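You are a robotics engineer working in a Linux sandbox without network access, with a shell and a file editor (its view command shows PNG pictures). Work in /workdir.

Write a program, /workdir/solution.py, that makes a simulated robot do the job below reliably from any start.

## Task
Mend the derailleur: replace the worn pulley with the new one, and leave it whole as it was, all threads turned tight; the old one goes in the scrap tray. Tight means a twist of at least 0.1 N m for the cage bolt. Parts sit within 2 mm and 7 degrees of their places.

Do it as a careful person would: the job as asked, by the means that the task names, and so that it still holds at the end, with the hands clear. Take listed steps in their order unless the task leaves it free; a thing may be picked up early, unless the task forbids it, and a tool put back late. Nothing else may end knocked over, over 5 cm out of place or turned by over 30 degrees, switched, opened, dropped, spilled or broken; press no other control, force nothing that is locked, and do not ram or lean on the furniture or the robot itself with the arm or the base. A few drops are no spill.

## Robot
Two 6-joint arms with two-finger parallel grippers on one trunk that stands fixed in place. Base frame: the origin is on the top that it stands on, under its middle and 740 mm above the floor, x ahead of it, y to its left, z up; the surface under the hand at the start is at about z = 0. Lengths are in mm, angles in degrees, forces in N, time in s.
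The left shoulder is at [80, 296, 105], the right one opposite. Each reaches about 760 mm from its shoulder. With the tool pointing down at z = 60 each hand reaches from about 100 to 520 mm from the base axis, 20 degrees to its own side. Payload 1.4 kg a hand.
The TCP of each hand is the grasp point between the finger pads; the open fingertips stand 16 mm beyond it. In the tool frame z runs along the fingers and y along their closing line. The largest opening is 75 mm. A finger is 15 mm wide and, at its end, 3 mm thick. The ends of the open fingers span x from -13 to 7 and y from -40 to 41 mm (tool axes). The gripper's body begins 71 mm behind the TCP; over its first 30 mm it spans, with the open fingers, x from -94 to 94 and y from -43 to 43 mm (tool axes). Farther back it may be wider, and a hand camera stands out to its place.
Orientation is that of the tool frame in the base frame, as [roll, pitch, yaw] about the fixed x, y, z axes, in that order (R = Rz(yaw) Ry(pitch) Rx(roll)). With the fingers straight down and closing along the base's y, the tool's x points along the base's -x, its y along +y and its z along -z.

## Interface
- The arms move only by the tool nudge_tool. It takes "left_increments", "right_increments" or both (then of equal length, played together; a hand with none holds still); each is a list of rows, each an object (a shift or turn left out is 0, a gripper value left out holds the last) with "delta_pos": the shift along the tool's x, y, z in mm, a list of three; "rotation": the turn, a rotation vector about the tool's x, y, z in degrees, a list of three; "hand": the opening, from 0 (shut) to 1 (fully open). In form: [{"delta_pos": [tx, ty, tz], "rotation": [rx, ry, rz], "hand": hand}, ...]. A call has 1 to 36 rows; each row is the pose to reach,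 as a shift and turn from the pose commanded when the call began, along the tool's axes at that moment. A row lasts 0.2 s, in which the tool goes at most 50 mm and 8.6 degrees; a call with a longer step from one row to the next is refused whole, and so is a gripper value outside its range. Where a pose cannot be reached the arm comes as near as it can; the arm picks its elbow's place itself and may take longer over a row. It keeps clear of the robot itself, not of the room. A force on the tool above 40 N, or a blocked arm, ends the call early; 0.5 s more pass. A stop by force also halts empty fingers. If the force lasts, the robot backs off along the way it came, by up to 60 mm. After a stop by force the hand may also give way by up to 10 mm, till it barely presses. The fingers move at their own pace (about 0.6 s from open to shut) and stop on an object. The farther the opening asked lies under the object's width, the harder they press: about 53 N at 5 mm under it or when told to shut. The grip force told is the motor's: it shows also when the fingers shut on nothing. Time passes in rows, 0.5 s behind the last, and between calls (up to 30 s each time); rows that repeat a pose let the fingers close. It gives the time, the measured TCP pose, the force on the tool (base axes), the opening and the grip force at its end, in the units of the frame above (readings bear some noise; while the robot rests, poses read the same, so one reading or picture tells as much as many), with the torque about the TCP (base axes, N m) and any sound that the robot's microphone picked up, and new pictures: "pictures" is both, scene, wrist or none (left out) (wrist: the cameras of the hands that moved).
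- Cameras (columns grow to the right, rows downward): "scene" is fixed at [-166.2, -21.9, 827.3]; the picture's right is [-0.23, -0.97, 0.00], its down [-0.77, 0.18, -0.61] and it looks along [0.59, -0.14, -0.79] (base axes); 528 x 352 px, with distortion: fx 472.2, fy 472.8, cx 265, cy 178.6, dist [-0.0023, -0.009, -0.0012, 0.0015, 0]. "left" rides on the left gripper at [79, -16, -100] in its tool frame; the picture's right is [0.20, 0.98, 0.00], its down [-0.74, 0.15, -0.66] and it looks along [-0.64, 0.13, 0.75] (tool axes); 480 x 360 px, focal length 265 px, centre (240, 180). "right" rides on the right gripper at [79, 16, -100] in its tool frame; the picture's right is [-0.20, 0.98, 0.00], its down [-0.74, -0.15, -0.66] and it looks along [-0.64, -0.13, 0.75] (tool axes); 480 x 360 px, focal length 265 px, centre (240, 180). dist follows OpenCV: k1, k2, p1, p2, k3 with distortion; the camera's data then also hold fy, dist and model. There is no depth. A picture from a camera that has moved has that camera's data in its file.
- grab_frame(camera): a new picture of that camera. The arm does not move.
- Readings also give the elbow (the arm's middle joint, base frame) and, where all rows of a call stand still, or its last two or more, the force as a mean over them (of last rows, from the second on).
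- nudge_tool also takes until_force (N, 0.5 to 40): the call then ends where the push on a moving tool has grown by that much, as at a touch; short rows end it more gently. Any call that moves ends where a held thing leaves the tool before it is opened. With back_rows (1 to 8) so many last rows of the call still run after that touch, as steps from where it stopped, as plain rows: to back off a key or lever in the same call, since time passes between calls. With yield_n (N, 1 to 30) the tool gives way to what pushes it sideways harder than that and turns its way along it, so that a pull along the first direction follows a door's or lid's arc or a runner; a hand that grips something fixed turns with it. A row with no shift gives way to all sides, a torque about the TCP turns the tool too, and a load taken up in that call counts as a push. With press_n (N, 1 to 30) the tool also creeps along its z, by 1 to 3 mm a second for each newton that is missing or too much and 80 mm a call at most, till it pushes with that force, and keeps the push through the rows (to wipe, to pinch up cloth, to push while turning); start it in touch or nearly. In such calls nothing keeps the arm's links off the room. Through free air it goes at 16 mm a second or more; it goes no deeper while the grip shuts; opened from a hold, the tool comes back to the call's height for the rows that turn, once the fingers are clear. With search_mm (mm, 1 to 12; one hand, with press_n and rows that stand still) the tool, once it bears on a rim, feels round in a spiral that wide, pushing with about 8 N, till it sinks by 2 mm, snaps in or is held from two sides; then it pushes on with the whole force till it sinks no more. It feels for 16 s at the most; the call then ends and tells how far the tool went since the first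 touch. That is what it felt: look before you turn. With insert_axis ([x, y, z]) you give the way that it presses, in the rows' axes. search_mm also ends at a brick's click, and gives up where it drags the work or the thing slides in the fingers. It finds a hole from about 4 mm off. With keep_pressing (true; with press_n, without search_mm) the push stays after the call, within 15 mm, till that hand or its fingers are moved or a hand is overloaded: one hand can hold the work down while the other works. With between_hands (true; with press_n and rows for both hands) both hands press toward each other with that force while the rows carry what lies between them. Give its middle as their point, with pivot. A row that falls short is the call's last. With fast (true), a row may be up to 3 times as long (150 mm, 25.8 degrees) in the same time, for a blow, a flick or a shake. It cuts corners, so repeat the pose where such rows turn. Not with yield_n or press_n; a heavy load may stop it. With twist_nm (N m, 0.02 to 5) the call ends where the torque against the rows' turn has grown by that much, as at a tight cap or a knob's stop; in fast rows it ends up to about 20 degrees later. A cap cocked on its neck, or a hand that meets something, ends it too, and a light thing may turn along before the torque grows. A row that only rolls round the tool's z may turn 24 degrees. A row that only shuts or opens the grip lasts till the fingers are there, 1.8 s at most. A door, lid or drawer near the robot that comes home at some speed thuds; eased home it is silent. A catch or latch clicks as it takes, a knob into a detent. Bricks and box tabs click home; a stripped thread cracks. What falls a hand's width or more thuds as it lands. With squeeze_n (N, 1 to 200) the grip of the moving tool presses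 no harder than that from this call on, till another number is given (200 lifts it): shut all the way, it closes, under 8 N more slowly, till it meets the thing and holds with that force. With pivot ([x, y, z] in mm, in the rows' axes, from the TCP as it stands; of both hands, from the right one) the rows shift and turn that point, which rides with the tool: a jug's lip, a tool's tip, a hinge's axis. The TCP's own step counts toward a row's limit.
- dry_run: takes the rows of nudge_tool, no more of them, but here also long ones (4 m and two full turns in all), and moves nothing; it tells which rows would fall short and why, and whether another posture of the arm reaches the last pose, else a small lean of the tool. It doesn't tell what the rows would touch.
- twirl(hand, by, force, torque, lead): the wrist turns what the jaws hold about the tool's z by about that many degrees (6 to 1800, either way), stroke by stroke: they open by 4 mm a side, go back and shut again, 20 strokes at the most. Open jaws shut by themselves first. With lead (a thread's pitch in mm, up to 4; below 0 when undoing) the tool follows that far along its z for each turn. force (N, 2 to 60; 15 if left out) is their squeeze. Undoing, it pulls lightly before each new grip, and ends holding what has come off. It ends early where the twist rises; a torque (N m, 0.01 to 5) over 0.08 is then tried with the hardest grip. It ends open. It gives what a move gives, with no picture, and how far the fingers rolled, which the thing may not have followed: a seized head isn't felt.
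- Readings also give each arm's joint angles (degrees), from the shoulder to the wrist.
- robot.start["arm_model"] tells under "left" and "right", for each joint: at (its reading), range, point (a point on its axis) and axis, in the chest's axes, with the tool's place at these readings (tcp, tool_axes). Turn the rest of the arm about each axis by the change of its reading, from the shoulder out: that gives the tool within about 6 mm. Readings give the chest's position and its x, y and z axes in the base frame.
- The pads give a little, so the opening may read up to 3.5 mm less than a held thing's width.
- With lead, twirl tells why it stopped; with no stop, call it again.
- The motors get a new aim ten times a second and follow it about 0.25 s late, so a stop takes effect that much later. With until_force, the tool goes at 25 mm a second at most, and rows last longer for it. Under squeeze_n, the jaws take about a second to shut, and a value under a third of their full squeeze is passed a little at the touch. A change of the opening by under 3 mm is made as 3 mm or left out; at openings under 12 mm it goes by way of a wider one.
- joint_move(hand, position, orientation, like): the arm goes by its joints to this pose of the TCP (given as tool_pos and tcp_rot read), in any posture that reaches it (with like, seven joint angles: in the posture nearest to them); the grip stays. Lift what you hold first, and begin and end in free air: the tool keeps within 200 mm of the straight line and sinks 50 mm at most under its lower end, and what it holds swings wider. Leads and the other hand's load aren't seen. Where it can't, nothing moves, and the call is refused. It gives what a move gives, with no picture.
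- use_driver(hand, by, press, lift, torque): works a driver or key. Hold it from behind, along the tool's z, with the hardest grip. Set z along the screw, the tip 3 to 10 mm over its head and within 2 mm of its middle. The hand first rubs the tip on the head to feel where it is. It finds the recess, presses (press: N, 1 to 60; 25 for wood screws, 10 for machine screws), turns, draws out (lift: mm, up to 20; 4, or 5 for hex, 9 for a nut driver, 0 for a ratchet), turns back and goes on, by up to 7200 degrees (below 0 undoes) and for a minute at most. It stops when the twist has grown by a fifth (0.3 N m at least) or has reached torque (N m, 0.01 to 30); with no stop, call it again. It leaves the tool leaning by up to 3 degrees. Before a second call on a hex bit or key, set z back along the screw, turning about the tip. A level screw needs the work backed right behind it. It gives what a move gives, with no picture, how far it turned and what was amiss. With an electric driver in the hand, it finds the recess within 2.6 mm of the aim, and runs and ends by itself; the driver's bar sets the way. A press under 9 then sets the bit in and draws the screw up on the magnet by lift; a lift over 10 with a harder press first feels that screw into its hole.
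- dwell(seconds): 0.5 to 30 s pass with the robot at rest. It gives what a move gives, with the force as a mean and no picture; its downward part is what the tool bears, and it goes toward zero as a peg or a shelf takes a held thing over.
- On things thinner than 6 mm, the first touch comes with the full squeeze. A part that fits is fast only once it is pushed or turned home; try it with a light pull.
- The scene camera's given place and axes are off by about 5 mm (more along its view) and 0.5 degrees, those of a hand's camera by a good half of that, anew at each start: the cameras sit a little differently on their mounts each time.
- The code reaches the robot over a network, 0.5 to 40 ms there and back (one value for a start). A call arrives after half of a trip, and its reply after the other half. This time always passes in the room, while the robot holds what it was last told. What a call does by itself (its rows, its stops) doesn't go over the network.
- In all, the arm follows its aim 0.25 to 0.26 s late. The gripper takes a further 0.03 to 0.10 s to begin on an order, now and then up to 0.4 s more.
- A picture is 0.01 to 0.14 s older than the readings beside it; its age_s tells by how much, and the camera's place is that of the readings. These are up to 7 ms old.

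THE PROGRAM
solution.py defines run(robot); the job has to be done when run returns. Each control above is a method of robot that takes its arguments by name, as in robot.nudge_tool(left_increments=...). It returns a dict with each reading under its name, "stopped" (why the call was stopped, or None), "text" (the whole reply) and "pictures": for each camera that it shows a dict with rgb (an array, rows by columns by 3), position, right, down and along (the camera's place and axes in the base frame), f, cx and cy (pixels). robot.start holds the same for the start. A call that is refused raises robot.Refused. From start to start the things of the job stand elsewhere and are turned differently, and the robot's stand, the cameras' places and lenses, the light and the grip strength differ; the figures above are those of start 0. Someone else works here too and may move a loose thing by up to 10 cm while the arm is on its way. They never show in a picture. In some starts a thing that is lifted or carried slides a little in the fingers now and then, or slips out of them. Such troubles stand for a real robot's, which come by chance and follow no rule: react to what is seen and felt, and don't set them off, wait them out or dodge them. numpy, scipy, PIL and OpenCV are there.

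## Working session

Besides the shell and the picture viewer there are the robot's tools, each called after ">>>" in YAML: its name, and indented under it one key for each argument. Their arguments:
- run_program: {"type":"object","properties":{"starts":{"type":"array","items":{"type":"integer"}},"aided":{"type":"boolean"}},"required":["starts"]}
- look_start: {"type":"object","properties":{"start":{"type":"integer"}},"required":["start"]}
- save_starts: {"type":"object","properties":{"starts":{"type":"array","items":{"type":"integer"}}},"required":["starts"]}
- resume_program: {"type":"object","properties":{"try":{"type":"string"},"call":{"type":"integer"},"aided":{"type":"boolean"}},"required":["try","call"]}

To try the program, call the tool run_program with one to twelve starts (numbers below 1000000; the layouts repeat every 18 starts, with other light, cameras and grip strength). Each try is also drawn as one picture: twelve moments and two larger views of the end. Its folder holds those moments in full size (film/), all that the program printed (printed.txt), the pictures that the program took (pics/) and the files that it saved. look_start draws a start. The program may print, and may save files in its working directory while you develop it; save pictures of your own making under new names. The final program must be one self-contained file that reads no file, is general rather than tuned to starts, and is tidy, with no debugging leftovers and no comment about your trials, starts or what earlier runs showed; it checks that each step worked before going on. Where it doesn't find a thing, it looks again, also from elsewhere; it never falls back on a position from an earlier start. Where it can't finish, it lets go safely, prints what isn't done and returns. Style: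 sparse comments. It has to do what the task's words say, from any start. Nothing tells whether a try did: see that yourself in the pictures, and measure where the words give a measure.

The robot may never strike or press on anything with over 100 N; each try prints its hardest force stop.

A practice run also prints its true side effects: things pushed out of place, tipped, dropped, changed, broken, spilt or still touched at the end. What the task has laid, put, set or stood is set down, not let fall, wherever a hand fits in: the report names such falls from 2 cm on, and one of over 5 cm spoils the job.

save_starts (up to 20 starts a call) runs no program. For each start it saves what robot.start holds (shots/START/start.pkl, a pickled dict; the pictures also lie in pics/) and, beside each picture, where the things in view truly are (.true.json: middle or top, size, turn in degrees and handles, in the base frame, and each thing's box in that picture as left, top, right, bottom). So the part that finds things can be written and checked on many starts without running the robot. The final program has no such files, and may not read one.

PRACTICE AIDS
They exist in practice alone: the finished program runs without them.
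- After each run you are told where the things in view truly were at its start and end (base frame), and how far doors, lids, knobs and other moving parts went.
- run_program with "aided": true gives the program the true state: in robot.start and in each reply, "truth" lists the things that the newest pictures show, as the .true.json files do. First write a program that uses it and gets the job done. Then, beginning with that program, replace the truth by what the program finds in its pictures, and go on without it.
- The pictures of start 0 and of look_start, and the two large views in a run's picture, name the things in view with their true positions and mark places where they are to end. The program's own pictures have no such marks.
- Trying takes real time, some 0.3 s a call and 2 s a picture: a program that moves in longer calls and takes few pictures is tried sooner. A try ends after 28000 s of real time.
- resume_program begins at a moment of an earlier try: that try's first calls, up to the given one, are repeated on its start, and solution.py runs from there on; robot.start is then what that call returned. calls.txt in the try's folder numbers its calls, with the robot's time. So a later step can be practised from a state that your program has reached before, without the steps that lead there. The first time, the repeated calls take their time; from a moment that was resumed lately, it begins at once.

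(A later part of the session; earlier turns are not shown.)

```bash
cd /workdir; cat src/d_find.py; cat src/e_job.py
```

```text
# ---------------------------------------------------------------- finding things

class Grid:
    """Cells of a level plane, x along the rows."""

    def __init__(self, low, high, pitch):
        self.low, self.pitch = np.array(low), pitch
        self.xy = np.stack(np.meshgrid(*(np.arange(a, b, pitch) for a, b in zip(low, high)), indexing='ij'), -1)

    def points(self, z):
        return np.dstack([self.xy, np.full(self.xy.shape[:2], z)])

    def lookup(self, values, points):
        cells = np.clip(np.round((points[:, :2] - self.low) / self.pitch), 0, np.subtract(values.shape, 1)).astype(int)
        return values[cells[:, 0], cells[:, 1]]

    def view(self, picture, z):
        """The picture's colours on the plane at height z, and where they are seen."""
        pixels = picture.project(self.points(z))
        return picture.colours(pixels, cv2.INTER_LINEAR), picture.free(pixels)

    def stencil(self, reach):
        s = self.pitch * np.arange(-(reach // self.pitch), reach // self.pitch + 1)
        return np.stack(np.meshgrid(s, s, indexing='ij'), -1)

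    def peak(self, values):
        return values.max(), self.xy[np.unravel_index(values.argmax(), values.shape)]

    def best_place(self, values, pattern, reach, yaws):
        """The score and pose at which a pattern, a function of x and y, agrees best with the values."""
        best = -np.inf, None
        for yaw in yaws:
            kernel = pattern(*np.moveaxis(self.stencil(reach) @ spin(yaw)[:2, :2], -1, 0)).astype(np.float32)
            score, place = self.peak(cv2.filter2D(np.float32(values), -1, kernel / abs(kernel).sum(),
                                                  borderType=cv2.BORDER_CONSTANT))
            if score > best[0]:
                best = score, Pose([*place, 0], spin(yaw))
        return best


def plate_candidates(picture, z, most=6):
    """Poses at height z where two dark bolts on bright discs stand the plate's span apart."""
    grid = Grid(picture.camera.p[:2] - 330, picture.camera.p[:2] + 330, 1.5)
    colours, seen = grid.view(picture, z)
    light = np.log(colours[..., :2].mean(2) + 15)
    radius = np.linalg.norm(grid.stencil(13), axis=2)
    disc, ring = (cv2.filter2D(light, -1, part / part.sum()) for part in (radius < 5, (radius > 8.5) & (radius < 13)))
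    score = (ring - disc) * seen
    peaks = np.argwhere((score == cv2.dilate(score, np.ones((13, 13)))) & (score > 0.5))
    spots = sorted(((score[i, j], grid.xy[i, j]) for i, j in peaks), key=lambda spot: -spot[0])[:20]
    pairs = [(min(s, t), Pose([*(a + b) / 2, z], spin(heading(b - a))))
             for k, (s, a) in enumerate(spots) for t, b in spots[:k] if abs(np.linalg.norm(b - a) - SPAN) < 8]
    return [pose for _, pose in sorted(pairs, key=lambda pair: -pair[0])[:most]]


def box(x, y, half_x, half_y):
    return (abs(x) < half_x) & (abs(y) < half_y)


class Table:
    """Tells things on the table by their colour, with the grey fingers as the white standard."""

    def __init__(self, pictures, foot):
        self.grid = Grid(foot[:2] - [100, 560], foot[:2] + [700, 560], 4.0)
        self.radius = np.linalg.norm(self.grid.xy - foot[:2], axis=2)
        fingers = np.vstack([picture.image[200:270][picture.blocked[200:270] > 0] for picture in pictures])
        self.white = np.median(fingers / (fingers.mean(1, keepdims=True) + 1e-3), 0)
        views = [self.hues(picture, 0) for picture in pictures]
        self.tint = np.median(np.hstack([warmth[seen & (self.radius < 330)] for _, warmth, seen in views]))

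    def hues(self, picture, z):
        """Red over green and red over blue on a plane, and where they are seen."""
        colours, seen = self.grid.view(picture, z)
        red, green, blue = np.moveaxis(np.log(colours / self.white + 4), -1, 0)
        return red - green, red - blue, seen & (self.radius < 700)

    def surface(self, pictures, z=0):
        """1 where the table is bare, -1 under grey things."""
        bare = grey = False
        for picture in pictures:
            _, warmth, seen = self.hues(picture, z)
            bare = bare | seen & (abs(warmth - self.tint) < 0.14)
            grey = grey | seen & (abs(warmth - 0.05) < 0.18)
        return np.where(bare, 1, -1 * grey)

    def tray(self, pictures):
        def pattern(x, y):
            return 1.5 * (box(x, y, 100, 80) & ~box(x, y, 80, 60)) - box(x, y, 70, 50)
        score, pose = self.grid.best_place(self.surface(pictures, 15), pattern, 130, range(0, 180, 5))
        return pose if score > 0.45 else None

    def leaflet(self, pictures):
        """The middle of its front edge, with y pointing behind it."""
        def pattern(x, y):
            return 1.0 * (box(x, y, 235, 30) & ((y < 0) | (abs(x) > 210))) - box(x, y - 25, 210, 25)
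        score, pose = self.grid.best_place(self.surface(pictures), pattern, 245, range(0, 360, 4))
        return pose if score > 0.65 else None

    def driver(self, pictures):
        votes = np.zeros(self.radius.shape, np.float32)
        for picture in pictures:
            for z in (85, 115, 145):
                redness, warmth, seen = self.hues(picture, z)
                votes += seen * np.where(warmth - redness > 0.8, 1, -0.5)
        score, place = self.grid.peak(cv2.GaussianBlur(votes, (0, 0), 1))
        return place if score > 1.5 else None

    def red(self, picture, z):
        redness, warmth, seen = self.hues(picture, z)
        return seen & (redness > 0.3) & (warmth < 1.35 * redness)

    def dark(self, picture, z):
        colours, seen = self.grid.view(picture, z)
        light = colours.max(2)
        return seen & (light < 0.7 * np.median(light[seen]))

    def spots(self, pictures, colour, leaflet, z, fill=0.15):
        """Where most of a colour lies within a pulley's outline, leaving out the leaflet's print."""
        radius = np.linalg.norm(self.grid.stencil(48), axis=2)
        disc, around = radius < 23, (radius > 32) & (radius < 48)
        score = np.zeros(self.radius.shape, np.float32)
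        for picture in pictures:
            found = colour(self, picture, z)
            if leaflet:
                eye, points = leaflet.inverse()(picture.camera.p), leaflet.inverse()(self.grid.points(z))
                found &= ~behind_leaflet(eye + (points - eye) * (eye[2] - 12) / (eye[2] - z), eye)
            score = np.maximum(score, cv2.filter2D(np.float32(found), -1, disc / disc.sum() - around / around.sum()))
        peaks = (score == cv2.dilate(score, np.ones((9, 9)))) & (score > fill)
        return [Pose([*place, z]) for place in self.grid.xy[peaks][np.argsort(-score[peaks])[:3]]]


def behind_leaflet(points, eye):
    depth, lead = points @ LEAFLET_FACE, eye @ LEAFLET_FACE
    x = eye[0] + (points[..., 0] - eye[0]) * lead / np.maximum(lead - depth, 1)
    return (depth < 0) & (abs(x) < LEAFLET_SIZE[0] / 2 + 15)


# ---------------------------------------------------------------- looking and moving about

NEAR_VIEWS = [(h, 225, 150, 0) for h in (55, 27, 0, -27)]
FAR_VIEWS = [(h, 330, 210, 20) for h in (-26, -9, 8, 25)]
MORE_VIEWS = [(h, 280, 150, 5) for h in (45, 15, -15, -45)] + [(h, 160, 155, 0) for h in (-35, 0, 35)]
ALL_VIEWS = NEAR_VIEWS + FAR_VIEWS + MORE_VIEWS
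POST = Pose([SPAN, 0, PULLEY_Z])
HIGH = 105.0


def spun(pose, angles):
    return [pose @ Pose(R=spin(angle)) for angle in angles]


def level(pose):
    return Pose(pose.p, spin(heading(pose.R[:, 0])))


def fit_part(picture, edges, guesses, sigmas, search, least=20, share=0.6, camera=None):
    """The pose of a part that agrees best with a picture, or None."""
    view, best = (camera or picture.camera).inverse(), None
    for guess in guesses:
        fit = Fit(lambda x: [(picture, edges, view @ guess.plus(x), ())], spread(*sigmas), search)
        if fit.count() >= least and fit.share() > share:
            least, best = fit.count() + 1, guess.plus(fit.x)
    return best


class Bench:
    """What the hand knows of its surroundings, and how it gets about in them."""

    def __init__(self, robot):
        self.arm = Arm(robot)
        self.frame = self.table = self.bare = self.leaflet = self.tray = None
        self.columns = []
        self.on_post, self.plate_on = WORN.placed(POST @ Pose(R=spin(180))), True

    def outline(self):
        edges, cover = STAND + GUIDE.placed(Pose([0, 0, PULLEY_Z], spin(180))), list(STAND_COVER)
        if self.on_post:
            cover.append((64, (SPAN, 0), (SPAN, 0), 25))
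        edges += self.on_post or INNER
        if self.plate_on:
            edges += PLATE.placed(PLATE_SEAT)
            cover += moved_cover(PLATE_COVER, PLATE_SEAT) + [(HEAD_Z, (x, 0), (x, 0), 4.3) for x in (0, SPAN)]
        return edges, cover

    def picture(self):
        """Takes a picture; a load is measured anew in it, as it may have slid, and then masked."""
        arm, picture = self.arm, self.arm.picture()
        if arm.load:
            edges, play = arm.load.edges, np.array(arm.load.play)
            slid = [Pose(R=turn([0, angle, 0])) @ held for angle in (0, -12, 12) for held in spun(arm.held, arm.load.turns)]
            arm.held = (fit_part(picture, edges, [arm.held], play, 2, 15, 0.75, arm.mount)
                        or fit_part(picture, edges, slid, 3 * play, 10, 15, 0.55, arm.mount) or arm.held)
            picture.block(arm.mount.inverse()(arm.held(edges.points)))
        return picture

    def look(self, search=4):
        """Takes a picture and corrects the hand's pose by the derailleur, if enough of that shows."""
        arm, picture = self.arm, self.picture()
        edges, cover = self.outline()
        arm.slack = np.zeros(6)
        prior = arm.pose
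        fit = Fit(lambda x: [(picture, edges, (prior.plus(x) @ arm.mount).inverse() @ self.frame, cover)],
                  4 * arm.uncertainty(), search, (5, 4, 3, 2, 1.5, 1.5) if search > 8 else (3, 2, 1.5, 1.5))
        if fit.count() > 24 and fit.share() > 0.5:
            if fit.count() > 50:
                arm.learn(prior.plus(fit.x), 4 * fit.covariance)
            arm.believe(prior.plus(fit.x))
        picture.camera = arm.pose @ arm.mount
        return picture

    def servo(self, goal):
        self.arm.move(goal)
        self.arm.settle(goal)
        return self.look()

    def at(self, x, y, z, yaw):
        return self.frame @ Pose([x, y, z], down(yaw))

    def outlook(self, bearing, radius, z, lean=0):
        return Pose(self.arm.chain.foot + spin(bearing) @ [radius, 0, z], spin(bearing) @ turn([0, -lean, 0]) @ down(0))

    def outward(self):
        """The heading, in the derailleur's frame, that points away from the arm's foot."""
        return heading(self.frame.R.T @ (self.frame(PLATE_SEAT.p) - self.arm.chain.foot))

    def views(self, outlooks):
        for outlook in outlooks:
            self.arm.travel(self.outlook(*outlook), OPEN)
            yield self.look(8) if self.frame else self.picture()

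    def views_around(self, pose):
        """Pictures of the whole table, the nearest to a pose first."""
        self.leave()
        return self.views(sorted(ALL_VIEWS, key=lambda view: np.linalg.norm(self.outlook(*view)([-40, 0, view[2]]) - pose.p)))

    def calibrate_camera(self):
        arm = self.arm
        pictures = [Picture(arm.robot.start['pictures']['right'], arm.width)]
        for width in (20, 40, 10):
            arm.travel(self.outlook(width - 15, 290, 140), width)
            arm.fingers(width)
            pictures.append(Picture(arm.robot.grab_frame(camera='right')['pictures']['right'], arm.width))
            arm.mount, share = find_mount(pictures)
            if share > 0.7:
                return
        raise Trouble("the fingers can't be made out in the hand's camera")

    def find_derailleur(self):
        edges, cover = self.outline()
        outlooks = [(h, r, 140) for r in (225, 305, 265) for h in (10, -10, 30)] + ALL_VIEWS
        for picture in chain([self.picture()], self.views(outlooks)):
            for plate in plate_candidates(picture, PLATE_Z):
                for guess in spun(plate, (0, 180)):
                    view = picture.camera.inverse()
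                    fit = Fit(lambda x: [(picture, edges, view @ guess.plus(x) @ PLATE_SEAT.inverse(), cover)],
                              spread([2, 2, 6], [3, 3, 2]), 0, (6, 5, 4, 3, 2, 1.5))
                    if fit.count() > 80 and fit.share() > 0.6:
                        seen = guess.plus(fit.x)
                        self.frame = level(seen).at_height(PLATE_Z) @ PLATE_SEAT.inverse()
                        self.arm.learn(self.frame @ PLATE_SEAT @ seen.inverse() @ self.arm.pose, spread([2] * 3, [1] * 3))
                        return
        raise Trouble("the derailleur wasn't found")

    def calibrate_arm(self):
        out = self.outward()
        for ahead, yaw, lean in ((0, 0, 0), (10, -55, 0), (0, 0, 22), (10, 40, 0), (20, 80, 0)):
            tips = self.frame @ PLATE_SEAT @ Pose([0, 0, HIGH + 5 - PLATE_Z], spin(out + yaw))
            self.arm.travel(tips @ Pose([ahead, 0, 0], turn([0, -lean, 0]) @ down(0)), 45)
            self.look(12)

    def survey(self):
        pictures = list(self.views(NEAR_VIEWS + FAR_VIEWS))
        self.table = Table(pictures, self.arm.chain.foot)
        self.bare = self.table.surface(pictures) > 0
        self.leaflet, self.tray = self.table.leaflet(pictures), self.table.tray(pictures)
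        driver = self.table.driver(pictures)
        self.columns = [] if driver is None else [(157, driver, driver, 22)]
        return pictures

    def gap(self, points):
        """The least distance of points from the things that stand up from the table."""
        solids = STAND_SOLIDS + [(73, (SPAN, 0), (SPAN, 0), 26)] * bool(self.on_post) \
            + [(RIB_Z, (0, 0), (SPAN, 0), 15)] * self.plate_on
        gaps = [np.maximum(off_line(points, a, b) - radius, points[:, 2] - top).min()
                for top, a, b, radius in moved_cover(solids, self.frame) + self.columns]
        if self.leaflet:
            local = self.leaflet.inverse()(points)
            outside = abs(local[:, 0]) - LEAFLET_SIZE[0] / 2, local[:, 2] - LEAFLET_SIZE[1], local @ LEAFLET_FACE
            gaps.append(np.max(outside, 0).min() - 10)
        return min(gaps)

    def backed(self, goal, by):
        """Drawn back along the fingers, and leant outward about the goal as far as it takes to be reached."""
        across = spin(heading(goal.p - self.arm.chain.foot))[:, 1]
        for lean in range(0, 48, 4):
            pose = Pose(goal.p, turn(-lean * across) @ goal.R) @ Pose([0, 0, -by])
            if self.arm.room(pose) > 3:
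                break
        return pose

    def way_to(self, goal):
        """From a gate high over the table by way of a perch down to the goal."""
        perch, foot = self.backed(goal, 115), self.arm.chain.foot
        radius = min(300, np.linalg.norm((perch.p - foot)[:2]))
        gate = Pose(self.outlook(heading(perch.p - foot), radius, 125).p, down(heading(-perch.R[:, 0])))
        return [gate, perch, self.backed(goal, 45), goal]

    def plan(self, options, width):
        """Of options given as pose and cost, the way to the best that can be reached."""
        hand, roomy = hand_points(width), 14
        points = np.vstack([hand, self.arm.held(self.arm.load.edges.points)]) if self.arm.load else hand
        rim = arc([0, 0, 0], 24, 12, RED, 'rim').points
        cover = moved_cover(self.outline()[1], self.frame)
        floor = np.where(cv2.erode(np.uint8(self.bare), np.ones((7, 7))), 0, 36)

        def clearance(pose):
            body = pose(hand[hand[:, 2] < -60])
            return min(roomy, self.gap(pose(points)), (body[:, 2] - self.table.grid.lookup(floor, body)).min() - 5)

        ranked = []
        for goal, cost in options:
            hidden = covered(goal.p + rim, (goal @ Pose([0, 0, -25]) @ self.arm.mount).p, cover).mean()
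            cost += 8 * hidden + abs(wrap(heading(-goal.R[:, 0]) - heading(goal.p - self.arm.chain.foot))) / 60
            if clearance(goal) > 1:
                ranked.append((clearance(goal) - cost, cost, goal))
        best, chosen = -np.inf, None
        for bound, cost, goal in sorted(ranked, key=lambda entry: -entry[0]):
            if bound > best and self.arm.room(goal) > 2:
                way, cost = self.way_to(goal), cost + max(0, 10 - self.arm.room(goal)) / 2
                gap = min(clearance(pose) for a, b in zip(way, way[1:]) for pose in line(a, b, 5))
                if gap > 1 and gap - cost > best and min(map(self.arm.room, way)) > 1:
                    best, chosen = gap - cost, way
        return chosen

    def go_to_perch(self, way, width=None):
        gate, perch = way[:2]
        if np.linalg.norm(self.arm.pose.p - perch.p) > 60:
            self.leave()
            self.arm.travel(gate, width)
        self.arm.travel(perch, width)

    def leave(self):
        """Draws the hand back and up to where it can travel freely."""
        arm = self.arm
        if arm.pose.p[2] < HIGH - 5:
            start = arm.pose
            for by in (45, 115):
                if arm.pose.p[2] < HIGH - 5:
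                    arm.move(self.backed(start, min(by, (HIGH + 5 - start.p[2]) / abs(start.R[2, 2]))), pace=12)
        away = arm.pose.p - arm.chain.foot
        if np.linalg.norm(away[:2]) > 370 or arm.pose.tilt > 10 and arm.pose.p[2] < 150:
            place = self.outlook(heading(away), min(300, np.linalg.norm(away[:2])), 125).p
            arm.travel(Pose(place, down(heading(-arm.pose.R[:, 0]))))

    def free_spot(self, near, radius):
        """A bare patch of table, within easy reach and just looked at."""
        grid = self.table.grid
        for _ in range(4):
            room = cv2.distanceTransform(np.uint8(self.bare), cv2.DIST_L2, 5) * grid.pitch
            for _, a, b, r in moved_cover(STAND_SOLIDS + [(73, (SPAN, 0), (SPAN, 0), 26)], self.frame):
                room = np.minimum(room, off_line(grid.xy, a, b) - r)
            usable = (room > radius + 15) & (self.table.radius > 200) & (self.table.radius < 380)
            if not usable.any():
                break
            spot = grid.peak(np.where(usable, -np.linalg.norm(grid.xy - near[:2], axis=2), -1e6))[1]
            away = spot - self.arm.chain.foot[:2]
            self.leave()
            picture, = self.views([(heading(away), min(300, np.linalg.norm(away) + 10), 140)])
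            patch = self.table.hues(picture, 0)[2] & (np.linalg.norm(grid.xy - spot, axis=2) < radius + 5)
            taken = patch & (self.table.surface([picture]) <= 0)
            if taken.sum() < 12:
                return Pose([*spot, 0])
            self.bare &= ~taken
        raise Trouble('there is no free patch of table')
```

```bash
cd /workdir; cat src/f_job.py
```

```text
# ---------------------------------------------------------------- the job

DISC_Z = 6.65
PITCH, THREAD, TIGHT = 0.8, 5.0, 0.1
TRIES = 7


def hub_grip(pulley, yaw, lean):
    """The fingers astride the hub with their lowest corner on the disc."""
    side = np.sign(lean)
    corner = [-side * min(6.2, 4 / np.tan(np.radians(2 * abs(lean) + 0.1))), 0, DISC_Z]
    return pulley @ Pose(R=spin(yaw)) @ Pose(corner, turn([0, -lean, 0]) @ down(0)) @ Pose([-6.2 * side, 0, 0])


class Pulley:
    width, opening, radius, foot = 21.8, 36, 35, 0.0
    play, turns = [1, 0.5, 1, 1.5, 2, 3], (0, -TOOTH / 3, TOOTH / 3)

    def __init__(self, name, edges, colour, fill):
        self.name, self.edges, self.colour, self.fill, self.pose = name, edges, colour, fill, None

    def grips(self):
        return [(hub_grip(self.pose, yaw, lean), 5 * (lean != 0) + abs(lean) / 4)
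                for yaw in range(0, 360, 10) for lean in (0, 8, 15, 20, 25, 30, 35, 39, 42, 45, -15, -30)]

    def find(self, picture, table, leaflet):
        tilts = [np.zeros(3)] + [spin(way) @ [25, 0, 0] for way in range(0, 360, 60)]
        guesses = [spot @ Pose(R=turn(tilt) @ spin(k * TOOTH / 4)) @ Pose([0, 0, -DISC_Z])
                   for z in (12, PULLEY_Z + 8) for spot in table.spots([picture], self.colour, leaflet, z, self.fill)
                   if np.linalg.norm(spot.p - picture.camera.p) < 350 for tilt in tilts for k in range(4)]
        return fit_part(picture, self.edges, guesses, ([6, 6, 8], [10, 10, 5]), 8, 27, 0.75)


class Plate:
    name, edges, pose, seat = 'cage plate', PLATE, None, None
    width, opening, radius, foot = 4.0, 14, 52, 3.0
    play, turns = [1, 0.4, 0.7, 0.7, 1.5, 0.5], (0,)

    def grips(self):
        return [(self.pose @ Pose(R=down(yaw)), yaw / 6) for yaw in (0, 180)]

    def find(self, picture, table, leaflet):
        guesses = [self.pose] + [max(spun(guess, (0, 180)), key=lambda pose: pose.R[:, 0] @ self.pose.R[:, 0])
                                 for z in (8, PLATE_Z) for guess in plate_candidates(picture, z)]
        return fit_part(picture, PLATE, guesses, ([4, 4, 6], [4, 4, 3]), 10, 35)


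class Job(Bench):
    def __init__(self, robot):
        super().__init__(robot)
        self.new = Pulley('new pulley', NEW, Table.red, 0.15)
        self.worn = Pulley('worn pulley', WORN, Table.dark, 0.4)
        self.plate = Plate()
        self.heights = {0: 0.0, SPAN: 0.0}

    def steps(self):
        return [('finding the parts', self.find_parts),
                ('undoing the first cage bolt', lambda: self.undo(0)),
                ('undoing the second cage bolt', lambda: self.undo(SPAN)),
                ('taking the cage plate off', self.remove_plate),
                ('scrapping the worn pulley', self.scrap_worn),
                ('fitting the new pulley', self.fit_new),
                ('putting the cage plate back', self.return_plate),
                ('running the second cage bolt in', lambda: self.run_in(SPAN)),
                ('running the first cage bolt in', lambda: self.run_in(0)),
                ('tightening the first cage bolt', lambda: self.tighten(0)),
                ('tightening the second cage bolt', lambda: self.tighten(SPAN)),
                ('checking the derailleur', self.inspect)]

    def attempt(self, step):
        """Runs a step till it works; each step takes things up as it finds them."""
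        for k in range(TRIES):
            try:
                if k:
                    self.get_clear()
                step()
                return True
            except (Trouble, self.arm.robot.Refused) as trouble:
                print(f'Setback: {trouble}.')
        return False

    def get_clear(self):
        if not self.arm.load:
            self.arm.fingers(max(self.arm.width, 21))
        self.leave()

    def withdraw(self):
        if self.arm.load:
            self.lay_aside()
        self.leave()
        self.arm.travel(self.outlook(-10, 230, 150), 40)

    def find_parts(self):
        self.calibrate_camera()
        self.find_derailleur()
        self.calibrate_arm()
        pictures = self.survey()
        more = self.views(MORE_VIEWS)
        while not (spots := self.table.spots(pictures, Table.red, self.leaflet, 12)):
            pictures = [next(more, None)]
            if pictures == [None]:
                raise Trouble("the new pulley wasn't found")
        self.new.pose = spots[0].raised(-DISC_Z)

    # ------------------------------------------------------------ picking up and laying down

    def sight(self, part, picture):
        pose = part.find(picture, self.table, self.leaflet)
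        if pose:
            part.pose = level(pose) if pose.tilt < 5 else pose
        return bool(pose)

    def search(self, part):
        pictures = []
        for picture in self.views_around(part.pose):
            if self.sight(part, picture):
                return
            pictures.append(picture)
        spots = self.table.spots(pictures, Table.red, self.leaflet, 12) if part is self.new else []
        if not spots:
            raise Trouble(f"the {part.name} wasn't found")
        part.pose = spots[0].raised(-DISC_Z)

    def approach(self, part):
        """Measures from close by how a part lies, and gives the way to the best grip on it."""
        for _ in range(2):
            way = self.plan(part.grips(), part.opening)
            if way:
                self.go_to_perch(way, 60)
                if self.sight(part, self.picture()) and (way := self.plan(part.grips(), part.opening)):
                    return way
            self.search(part)
        raise Trouble(f"the hand can't get at the {part.name}")

    def take(self, part):
        """Closes in on a part, following it in pictures, and lifts it."""
        arm, way = self.arm, self.approach(part)
        grip = part.pose.inverse() @ way[-1]
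        self.go_to_perch(way, 60)
        for back, sigma in ((45, 4), (12, 2), (5, 1)):
            goal = part.pose @ grip
            if arm.room(goal) < -4:
                raise Trouble(f'the {part.name} lies farther out than it seemed')
            stage = self.backed(goal, back) if back > 20 else goal.shifted(part.pose.R[:, 2] * back)
            arm.move(stage, 60 if back > 20 else part.opening, pace=15)
            arm.settle(stage, 0.8 if back > 20 else 0.5, 3)
            seen = fit_part(self.picture(), part.edges, [part.pose], ([sigma] * 3, [sigma, sigma, 3]), 3 * sigma)
            if seen is None:
                raise Trouble(f"the {part.name} isn't where it was")
            part.pose = seen
        self.grip_and_lift(part, part.pose @ grip)
        self.leave()

    def grip_and_lift(self, part, goal):
        """The tips feel for the part's face before they shut."""
        arm, normal = self.arm, part.pose.R[:, 2]
        arm.settle(goal.shifted(3 * normal), 0.6, 3)
        arm.move(goal.shifted(-4 * normal), pace=2, touching=True)
        arm.shift(2.5 * normal, touching=True)
        arm.fingers(0, squeeze_n=40)
        if abs(arm.width - part.width) > 0.9 + 0.08 * part.width:
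            arm.fingers(part.opening)
            raise Trouble(f"the {part.name} wasn't gripped well")
        arm.load, arm.held = part, goal.inverse() @ part.pose
        arm.shift(22 * normal, pace=2, touching=True)
        self.picture()

    def release(self):
        self.arm.fingers(self.arm.unload().opening)

    def way_down(self, spot):
        arm = self.arm
        places = spun(Pose(spot.raised(arm.load.foot).p, level(arm.pose @ arm.held).R), range(0, 360, 15))
        way = self.plan([(place @ arm.held.inverse(), abs(wrap(15 * k)) / 90) for k, place in enumerate(places)], arm.load.opening)
        if way is None:
            raise Trouble(f'there is no room to lay the {arm.load.name} down')
        return way

    def set_down(self, way):
        arm, goal = self.arm, way[-1]
        self.go_to_perch(way)
        arm.move(way[2], pace=12)
        arm.move(goal.raised(10), pace=8)
        arm.move(goal.raised(-5), pace=2, touching=True)
        self.release()
        arm.shift(UP * 16, pace=4)

    def lay_aside(self, spot=None):
        part = self.arm.load
        self.set_down(self.way_down(spot or self.free_spot(self.frame(POST.p), part.radius)))
        part.pose = level(part.pose)

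    def put_on(self, seat, clear, poised, probe, caught):
        """Lowers the load onto its seat by way of these heights; where it is caught on a rim, it is rubbed about."""
        arm = self.arm

        def over(height):
            return (seat() @ arm.held.inverse()).raised(height)

        arm.travel(over(0).at_height(HIGH))
        self.look(8)
        for height in (clear + 2, clear):
            self.servo(over(height))
        arm.settle(over(clear), 0.4)
        arm.settle(over(poised), 0.4, pace=1.5)
        arm.move(over(probe), pace=1.5, touching=True)
        for reach in (2.5, 3.5, 5):
            height = arm.pose.p[2] - over(0).p[2]
            if height < caught:
                break
            arm.rub(over(height), reach, 3)
        arm.move(over(-3), pace=1.5, touching=True)
        if arm.pose.p[2] - over(0).p[2] > 1.5:
            arm.move(over(clear + 6), pace=2, touching=True)
            raise Trouble(f"the {arm.load.name} didn't go home")
        self.release()
        arm.shift(UP * 22, pace=5)

    # ------------------------------------------------------------ the pulleys

    def scrap_worn(self):
        arm, worn = self.arm, self.worn
        if not worn.pose:
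            self.pull_worn()
        elif not arm.load:
            self.search(worn)
            if self.in_tray(worn.pose):
                return
            self.take(worn)
        way = self.way_to_tray()
        self.set_down(way)
        arm.move(way[2], 60)
        if not (self.sight(worn, self.picture()) and self.in_tray(worn.pose)):
            raise Trouble('the worn pulley is not seen in the tray')

    def pull_worn(self):
        pose = self.frame @ POST @ Pose(R=spin(180))
        goal = hub_grip(pose, self.outward() - 200, 0)
        self.leave()
        self.arm.travel(goal.at_height(HIGH), self.worn.opening)
        self.look(8)
        for height in (14, 5):
            self.servo(goal.raised(height))
        self.worn.pose, self.on_post = pose, None
        self.grip_and_lift(self.worn, goal)

    def in_tray(self, pose):
        return self.tray and (abs(self.tray.inverse()(pose.p)) < [62, 42, 14]).all()

    def way_to_tray(self):
        more = self.views_around(self.tray or self.frame)
        for _ in range(len(ALL_VIEWS)):
            if self.tray is None:
                self.leave()
                self.tray = self.table.tray([next(more)])
                continue
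            way = self.way_down(self.tray.raised(4))
            self.go_to_perch(way)
            before, self.tray = self.tray, self.table.tray([self.picture()])
            if self.tray and np.linalg.norm(self.tray.p - before.p) < 12:
                return way
        raise Trouble("the scrap tray wasn't found")

    def fit_new(self):
        """A pulley that can't be gripped square where it lies is first laid down nearby."""
        arm, new, post = self.arm, self.new, self.frame(POST.p)
        self.on_post = None
        if not arm.load:
            self.take(new)
        if arm.held.tilt > 7:
            self.lay_aside()
            self.take(new)
        if arm.held.tilt > 7:
            raise Trouble('the new pulley sits askew in the fingers')
        arm.travel(self.at(SPAN, 0, HIGH, self.outward()))
        self.put_on(lambda: Pose(post, level(arm.pose @ arm.held).R), 17, 17, 8, 9)
        self.on_post = NEW[:0]
        arm.fingers(60)
        seen = fit_part(self.look(), NEW, [Pose(post, level(new.pose).R)], ([2] * 3, [3, 3, 6]), 4)
        if seen is None or np.linalg.norm(seen.p - post) > 2.5:
            raise Trouble('the new pulley is not seen home on its post')
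        self.on_post = NEW[NEW.name == 'new'].placed(Pose(POST.p, level(self.frame.inverse() @ seen).R))

    # ------------------------------------------------------------ the plate

    def remove_plate(self):
        arm, plate, seat = self.arm, self.plate, self.frame @ PLATE_SEAT
        if plate.pose and not arm.load:
            self.search(plate)
            self.plate_on = np.linalg.norm(plate.pose.p - seat.p) < 4
            for x in (0, SPAN) * int(self.plate_on):
                self.undo(x)
        spot = self.free_spot(seat.p, plate.radius)
        if self.plate_on:
            self.lift_plate()
        elif not arm.load:
            self.take(plate)
        self.lay_aside(spot)
        self.bare &= np.linalg.norm(self.table.grid.xy - plate.pose.p[:2], axis=2) > plate.radius

    def lift_plate(self):
        arm, plate = self.arm, self.plate
        plate.seat = max(spun(self.frame @ PLATE_SEAT, (0, 180)), key=lambda pose: arm.room(pose @ Pose(R=down(0))))
        goal = plate.seat @ Pose(R=down(0))
        arm.travel(goal.at_height(HIGH), plate.opening)
        self.look(8)
        self.servo(goal.raised(13))
        plate.pose, self.plate_on = plate.seat, False
        self.grip_and_lift(plate, goal)
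        if arm.pose.p[2] < goal.p[2] + 6:
            arm.move(goal, pace=2, touching=True)
            self.release()
            raise Trouble('the cage plate is still held by a bolt')

    def return_plate(self):
        arm = self.arm
        self.plate_on = False
        if not arm.load:
            self.take(self.plate)
        seat = max(spun(self.plate.seat, (0, 180)), key=lambda pose: arm.room(pose @ arm.held.inverse()) > 3)
        self.put_on(lambda: seat, 11, 4.5, -3, 1)
        self.plate_on = True
        self.inspect()

    # ------------------------------------------------------------ the bolts

    def wrist_range(self, x):
        out = self.outward()
        return [next(yaw for yaw in np.arange(out + 130 * way, out, -4 * way) if self.arm.room(self.at(x, 0, 80, yaw)) > 8)
                for way in (-1, 1)]

    def gauge(self, picture, x, expected):
        """Brings up to date how far a bolt's flange stands over the plate."""
        view, found = picture.camera.inverse() @ self.frame, []
        for guess in (0, 2, 4, 6, 8):
            fit = Fit(lambda d: [(picture, FLANGE, view @ Pose(d + [x, 0, PLATE_Z + guess]), ())],
                      spread(0.1, 0.1, 2), 0, (2, 1.5, 1.5))
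            found.append((fit.count(), guess + fit.x[2]))
        count, height = max(found)
        expected = np.clip(expected, 0, THREAD)
        self.heights[x] = (expected + height) / 2 if count >= 6 else expected

    def come_to_bolt(self, x, yaw):
        self.leave()
        self.arm.travel(self.at(x, 0, HIGH, yaw), 21)
        self.look(8)
        self.gauge(self.servo(self.at(x, 0, 88, yaw)), x, self.heights[x])

    def grip_flange(self, x, yaw, hard):
        """A hard grip is made with the tips bearing on the plate, lest they ride up over the flange."""
        arm = self.arm
        goal = self.at(x, 0, PLATE_Z + max(1.8 if hard else 1.3, self.heights[x] - 0.5), yaw)
        arm.move(goal)
        arm.settle(goal, 1.0, 3)
        if hard:
            arm.move(goal.raised(-8), pace=2, touching=True)
        arm.fingers(0, squeeze_n=200 if hard else 30)

    def turn_back(self, x, yaw, risen=0.0):
        """Lets go of a bolt, rolls back to yaw and looks at it."""
        arm, out = self.arm, self.outward()
        arm.fingers(21)
        now = out + wrap(heading(-self.frame.R.T @ arm.pose.R[:, 0]) - out)
        arm.move(self.at(x, 0, PLATE_Z + self.heights[x] + 8, now))
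        arm.roll(yaw - now)
        self.gauge(self.look(), x, self.heights[x] + risen)

    def undo(self, x):
        low, high = self.wrist_range(x)
        rise = PITCH * (high - low) / 360
        self.come_to_bolt(x, low)
        left, free = THREAD - self.heights[x], 0
        for stroke in range(24):
            hard = self.heights[x] < 0.4 or stroke == 0 and left > THREAD - 1
            self.grip_flange(x, low, hard)
            self.arm.roll(high - low, rise, pace=8 if hard else 20, touching=True)
            self.turn_back(x, low, rise)
            free += self.heights[x] > THREAD - 0.45
            if free >= 3 and stroke * rise > left:
                return
        raise Trouble("a cage bolt won't come undone")

    def run_in(self, x):
        low, high = self.wrist_range(x)
        sink = PITCH * (high - low) / 360
        self.come_to_bolt(x, high)
        for _ in range(24):
            hard = self.heights[x] < 1.0
            self.grip_flange(x, high, hard)
            self.arm.roll(low - high, -sink, touching=True, **({'pace': 8, 'twist_nm': 0.06} if hard else {}))
            stopped = self.arm.cut_short
            self.turn_back(x, high, -sink)
            if hard and stopped and self.heights[x] < 0.6:
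                return
        raise Trouble("a cage bolt won't run down")

    def twist(self, step, count):
        """Turns clockwise in small steps and yields the torque against that, as a running mean."""
        readings = []
        for _ in range(count):
            self.arm.roll(-step, pace=1, touching=True)
            readings.append(self.arm.reply['right_wrist_torque'][2])
            if len(readings) >= 4:
                yield np.mean(readings[-4:])

    def tighten(self, x):
        """Turns the bolt on by its flange, then by its head till the wrist feels that it is tight."""
        arm, yaw, best = self.arm, self.wrist_range(x)[1] - 30, 0
        for k in range(4):
            if k and best < TIGHT / 2:
                self.run_in(x)
            self.come_to_bolt(x, yaw)
            self.grip_flange(x, yaw, hard=True)
            for _ in range(2):
                arm.roll(-15, pace=0.5, touching=True)
            self.turn_back(x, yaw)
            idle = np.mean(list(self.twist(2, 6)))
            self.grip_head(x, yaw - 12)
            for torque in self.twist(2, 22):
                best = max(best, torque - idle)
                if best > TIGHT + 0.05 or arm.width > 6.8:
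                    break
            self.turn_back(x, yaw)
            if best > TIGHT + 0.005 and self.heights[x] < 0.8:
                print(f'A cage bolt holds a twist of {best:.2f} N m.')
                return
        print(f'Not certain: a cage bolt was only felt to hold {best:.2f} N m.')

    def grip_head(self, x, yaw):
        """Grips the hexagon across its flats, found by feel."""
        arm = self.arm
        for k in range(4):
            goal = self.at(x, 0, PLATE_Z + 2.2, yaw - 20 * k)
            arm.move(goal, 16)
            arm.settle(goal, 0.6, 4)
            arm.fingers(0, squeeze_n=15)
            on_flats = arm.width < 7.1
            arm.fingers(16)
            if on_flats:
                break
        arm.fingers(0, squeeze_n=200)

    def inspect(self):
        self.leave()
        self.arm.travel(self.at(SPAN / 2, 0, HIGH, 90 * np.sign(wrap(self.outward()))), OPEN)
        picture, seat = self.look(8), self.frame @ PLATE_SEAT
        seen = fit_part(picture, PLATE, [seat], ([2, 2, 0.5], [1, 1, 2]), 4, share=0.5)
        if seen is None or np.linalg.norm(seen.p - seat.p) > 2.5:
            raise Trouble('the cage plate is not seen on its seat')


def blend(expected, seen):
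    return expected if seen is None else (expected + seen) / 2


def run(robot):
    job = Job(robot)
    steps = job.steps()
    while steps and job.attempt(steps[0][1]):
        steps.pop(0)
    if steps:
        print('Not done: ' + ', '.join(name for name, _ in steps) + '.')
        job.attempt(job.get_clear)
    job.attempt(job.withdraw)
```

```bash
cd /workdir; cat src/z_dev.py; cat tr.sh; cat pv.py; cat off.py; cat sub.py; ls runs | tail -20; cat tmp/a1.py
```

```text
# ---- development wrapper
import pickle, sys, types, io, traceback, time as _time
np.set_printoptions(suppress=True, precision=2, linewidth=200)
CONFIG = {}
exec(open('/workdir/config.py').read(), CONFIG)
_mod = sys.modules['sol'] = types.ModuleType('sol')
for _c in (Pose, Edges, Grid, Table, Chain, Arm, Job, Bench, Picture, Pulley, Plate):
    _c.__module__ = 'sol'; setattr(_mod, _c.__name__, _c)
Table.red.__module__ = Table.dark.__module__ = 'sol'
LOG = open('trace.txt', 'w'); PICS = []; STATE = dict(calls=0, job=None, truth=None)
def say(*a): print(*a, file=LOG, flush=True)
def where():
    j = STATE['job']; p = j.arm.pose if j.frame is None else j.frame.inverse() @ j.arm.pose
    yaw = heading(-p.R[:, 0]); return np.r_[p.p, turn_vector(p.R @ down(yaw).T)[:2], yaw].round(1)
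class Spy:
    def __init__(self, robot): self.robot = robot; self.start = robot.start; self.Refused = robot.Refused
    def nudge_tool(self, **k):
        STATE['calls'] += 1; return self.robot.nudge_tool(**k)
    def dwell(self, **k):
        STATE['calls'] += 1; return self.robot.dwell(**k)
    def grab_frame(self, **k):
        STATE['calls'] += 1; r = self.robot.grab_frame(**k); STATE['truth'] = r.get('truth'); return r
def callers(): return '<'.join(f.name for f in traceback.extract_stack()[-3:-10:-1] if not f.name.startswith(('_', '<', 'run', 'attempt', 'go', 'exec')) or f.name == 'run_in')
_play = Arm.play
def _play2(self, aims, widths=None, touching=False, **o):
    try: _play(self, aims, widths, touching, **o)
    finally: _tell(self, aims)
def _tell(self, aims):
    r = self.reply
    extra = [l for l in r['text'].split('\n') if l.strip() and not l.strip().startswith(("left_", "right_", "chest", "time_s", "right joints", "stopped", "left joints", "stops so far"))]
    say(STATE['calls'], f"{r['time_s']:.0f}s", callers(), len(aims), where(), 'F', r['right_contact_force'], 'Mz', r['right_wrist_torque'][2], 'w', r['right_width'], r['stopped'] or '', extra or '')
Arm.play = _play2
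_picture = Arm.picture
def _picture2(self):
    p = _picture(self); PICS.append(dict(call=STATE['calls'], pic=p, who=callers(), truth=STATE['truth'])); j = STATE['job']
    say(STATE['calls'], 'picture', len(PICS) - 1, callers())
    for t in STATE['truth'] or []:
        if 'centre' in t and any(n in t['name'] for n in ('pulley', 'bolt', 'plate')):
            key = (t['name'], tuple(t['centre']), t['yaw'], t['tilt'])
            if key not in STATE.setdefault('told', set()):
                STATE['told'].add(key); g = STATE.get('guide')
                if t['name'] == 'guide pulley' and g is None: STATE['guide'] = g = Pose([*t['centre'][:2], 0], spin(-45))
                say('      truth', t['name'], g.inverse()(t['centre']).round(1) if g else t['centre'], t['yaw'], t['tilt'])
    return p
Arm.picture = _picture2
_init = Fit.__init__
def _init2(self, *a, **k): _init(self, *a, **k); STATE.setdefault('fits', []).append(self)
Fit.__init__ = _init2
def watch(owner, name, tell):
    f = owner[name] if isinstance(owner, dict) else getattr(owner, name)
    def _g(*a, **k):
        STATE['fits'] = []; r = f(*a, **k); fits = STATE['fits']; best = max(fits, key=lambda f: f.count()) if fits else None
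        say('     ', name, *(('n', best.count(), round(best.share(), 2)) if best else ()), *tell(r, best, *a)); return r
    owner.__setitem__(name, _g) if isinstance(owner, dict) else setattr(owner, name, _g)
def told(p):
    if p is None: return ('None',)
    d = STATE['job'].frame.inverse() @ p; return d.p.round(1), 'axis', np.degrees(np.arcsin(d.R[:2, 2])).round(1), 'yaw', round(heading(d.R[:, 0]), 1)
watch(Bench, 'look', lambda r, f, *a: ('corr', f.x.round(1), 'at', where()))
watch(Job, 'gauge', lambda r, f, j, p, x, e: ('expected', round(e, 2), 'now', round(j.heights[x], 2)))
watch(globals(), 'fit_part', lambda r, f, *a: (a[1].name[0], *(told(r) if len(a) < 8 or r is None else ('in hand', r.p.round(1), 'axis', np.degrees(np.arcsin(r.R[:2, 2])).round(1), round(heading(r.R[:, 0]), 1)))))
watch(Bench, 'plan', lambda r, f, *a: told(r and r[-1] @ Pose(R=down(0))))
watch(Bench, 'free_spot', lambda r, f, *a: told(r))
watch(Table, 'tray', lambda r, f, *a: told(r))
watch(Table, 'leaflet', lambda r, f, *a: told(r))
watch(Table, 'spots', lambda r, f, *a: [told(p)[0] for p in r])
_print = print
def print(*a, **k):
    _print(*a, **k)
    if 'file' not in k: say('PRINT', *a)
def run(robot):
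    spy = Spy(robot); first = 0
    if CONFIG.get('state') and 'arm_model' not in robot.start or CONFIG.get('force'):
        first, STATE['calls'], STATE['guide'], job = pickle.load(open('/workdir/runs/' + CONFIG['state'], 'rb')); job.arm.robot = spy
    else: job = Job(spy)
    STATE['job'] = job; steps = job.steps(); t0 = _time.time()
    try:
        for k, (name, step) in enumerate(steps):
            if k < first or k in CONFIG.get('skip', ()): continue
            if k > CONFIG.get('last', 99): break
            job.arm.robot = None; keep = job.arm.reply; job.arm.reply = {a: b for a, b in keep.items() if a not in ('pictures', 'truth')}
            pickle.dump((k, STATE['calls'], STATE.get('guide'), job), open(f'step{k}.pkl', 'wb')); job.arm.robot = spy
            say('=====', k, name, 'after call', STATE['calls'], round(_time.time() - t0))
            if not job.attempt(lambda: CONFIG.get('instead', {}).get(k, lambda job, g: step())(job, globals())): raise Trouble('gave up')
        print('ran through')
    except Exception as e:
        print('FAILED in', name, 'call', STATE['calls'], repr(e)[:200]); say(traceback.format_exc())
    try: job.attempt(job.withdraw)
    finally:
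        say('=====', 'end', STATE['calls'], round(_time.time() - t0))
        pickle.dump(dict(frame=job.frame and (job.frame.p, job.frame.R), mount=(job.arm.mount.p, job.arm.mount.R), pics=[dict(call=e['call'], who=e['who'], truth=e['truth'], rgb=e['pic'].rgb, cam=(e['pic'].camera.p, e['pic'].camera.R), width=e['pic'].width) for e in PICS]), open('pics.pkl', 'wb'))
# usage: tr.sh run step [until] [filter]
for T in runs/$1*/trace.txt; do echo "## $T"; sed -n "/===== $2 /,/===== ${3:-end} /p" $T | grep -vE "settle|truth (cage|guide|worn)| picture |travel<|leave<|look n|withdraw|^ *(File|~|\^|CONFIG)" | grep -E "${4:-.}" | sed 's/go<move<//; s/<take_new//; s/<pick / /; s/Mz [-0-9.]* //; s/  */ /g; s/\[ /[/g' | cut -c1-170; done
import sys,pickle,glob,numpy as np,cv2
from off import module
from dev import tile
m=module('d_find.py','e_job.py','f_job.py')
def load(run):
    d=glob.glob(f'/workdir/runs/{run}*')[0] if not run.startswith('/') else run
    return pickle.load(open(d+'/pics.pkl','rb'))
def picture(S,i):
    e=S['pics'][i]; p=m.Picture(dict(rgb=e['rgb'],f=265.2,cx=240,cy=180),e['width']); p.camera=m.Pose(*e['cam']); p.block_fingers(m.Pose(*S['mount'])); return p
def show(run,idx,box=(90,0,390,210),s=2,cols=3,over=False,gamma=.8):
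    S=load(run); ims=[]
    for i in idx:
        p=picture(S,i); x0,y0,x1,y1=box
        im=cv2.resize((255*(p.rgb[y0:y1,x0:x1]/255.)**gamma).astype(np.uint8),None,fx=s,fy=s,interpolation=cv2.INTER_CUBIC)
        if over:
            b=m.Bench.__new__(m.Bench); b.on_post,b.plate_on=over
            e,c=b.outline(); px,n,seen=p.outline(e,p.camera.inverse()@m.Pose(*S['frame']),c)
            for u in px[seen]: cv2.circle(im,tuple(((u-[x0,y0])*s).astype(int).tolist()),1,(0,255,0),-1)
        cv2.putText(im,f"{i} {S['pics'][i]['who'].replace('picture<','')[:34]}",(3,14),0,.5,(255,255,0)); ims.append(im)
    tile(ims,cols,'/workdir/tmp/m.png')
import pickle,time,types,numpy as np,cv2
from sv import load
from dev import tile
np.set_printoptions(suppress=True, precision=2, linewidth=200)
def module(*parts):
    m=types.ModuleType('m'); exec(compile(''.join(open('/workdir/src/'+p).read() for p in ('a_geom.py','b_vision.py','c_arm.py')+parts),'m','exec'),m.__dict__); return m
def setup(m,s):
    S=load(s); L=S['log']
    start=dict(L[0]['reply']); start['arm_model']=S['model']; start['chest position']=S['chest']
    a=m.Arm(types.SimpleNamespace(start=start))
    a.mount,share=m.find_mount([m.Picture(e['pic'],e['reply']['right_width']) for e in L[:2]])
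    def pic(i):
        a.reply=L[i]['reply']; p=m.Picture(L[i]['pic'],a.width); p.camera=a.pose@a.mount; p.block_fingers(a.mount); return p
    T={}
    for e in L:
        for t in e['truth'] or []:
            if 'centre' in t: T[t['name']]=t
    return a,pic,T,share
def sub(p,*pairs):
    p='/workdir/src/'+p; s=open(p).read()
    for a,b in pairs:
        assert s.count(a)==1,(a,s.count(a))
        s=s.replace(a,b)
    open(p,'w').write(s)
030_start10
030_start12
030_start15
030_start16
030_start17
030_start2
030_start4
031_start0
031_start10
031_start12
031_start15
031_start2
031_start4
032_start0
033_start10
033_start12
033_start15
033_start2
033_start3
033_start4
import sys,pickle,types,numpy as np
sys.path.insert(0,'/workdir')
from off import module
m=module('d_find.py','e_job.py','f_job.py')
sys.modules['sol']=m
np.set_printoptions(suppress=True,precision=1,linewidth=200)
k,c,g,job=pickle.load(open('runs/030_start12/step1.pkl','rb'))
arm=job.arm
print(job.frame.p, arm.offsets)
def P(x,y,z,a,b,yaw): return job.frame@m.Pose([x,y,z],m.turn([a,b,0])@m.down(yaw))
for v in [(222.6,132.4,114.4,17.6,-17.1,45.4),(252.1,161,39.6,16.6,-16.1,45.4),(255.1,164.8,57.9,18.5,-17.9,45.3),(262.5,171.8,34.6,18.1,-17.6,45.3),(272.4,181.4,27,17.6,-17.2,45.3),(268.1,177.5,12.7,17.6,-17.2,45.3)]:
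    p=arm.as_read(P(*v)); q,r=arm.chain.solve(p); print(v,p.p,q,r)
```

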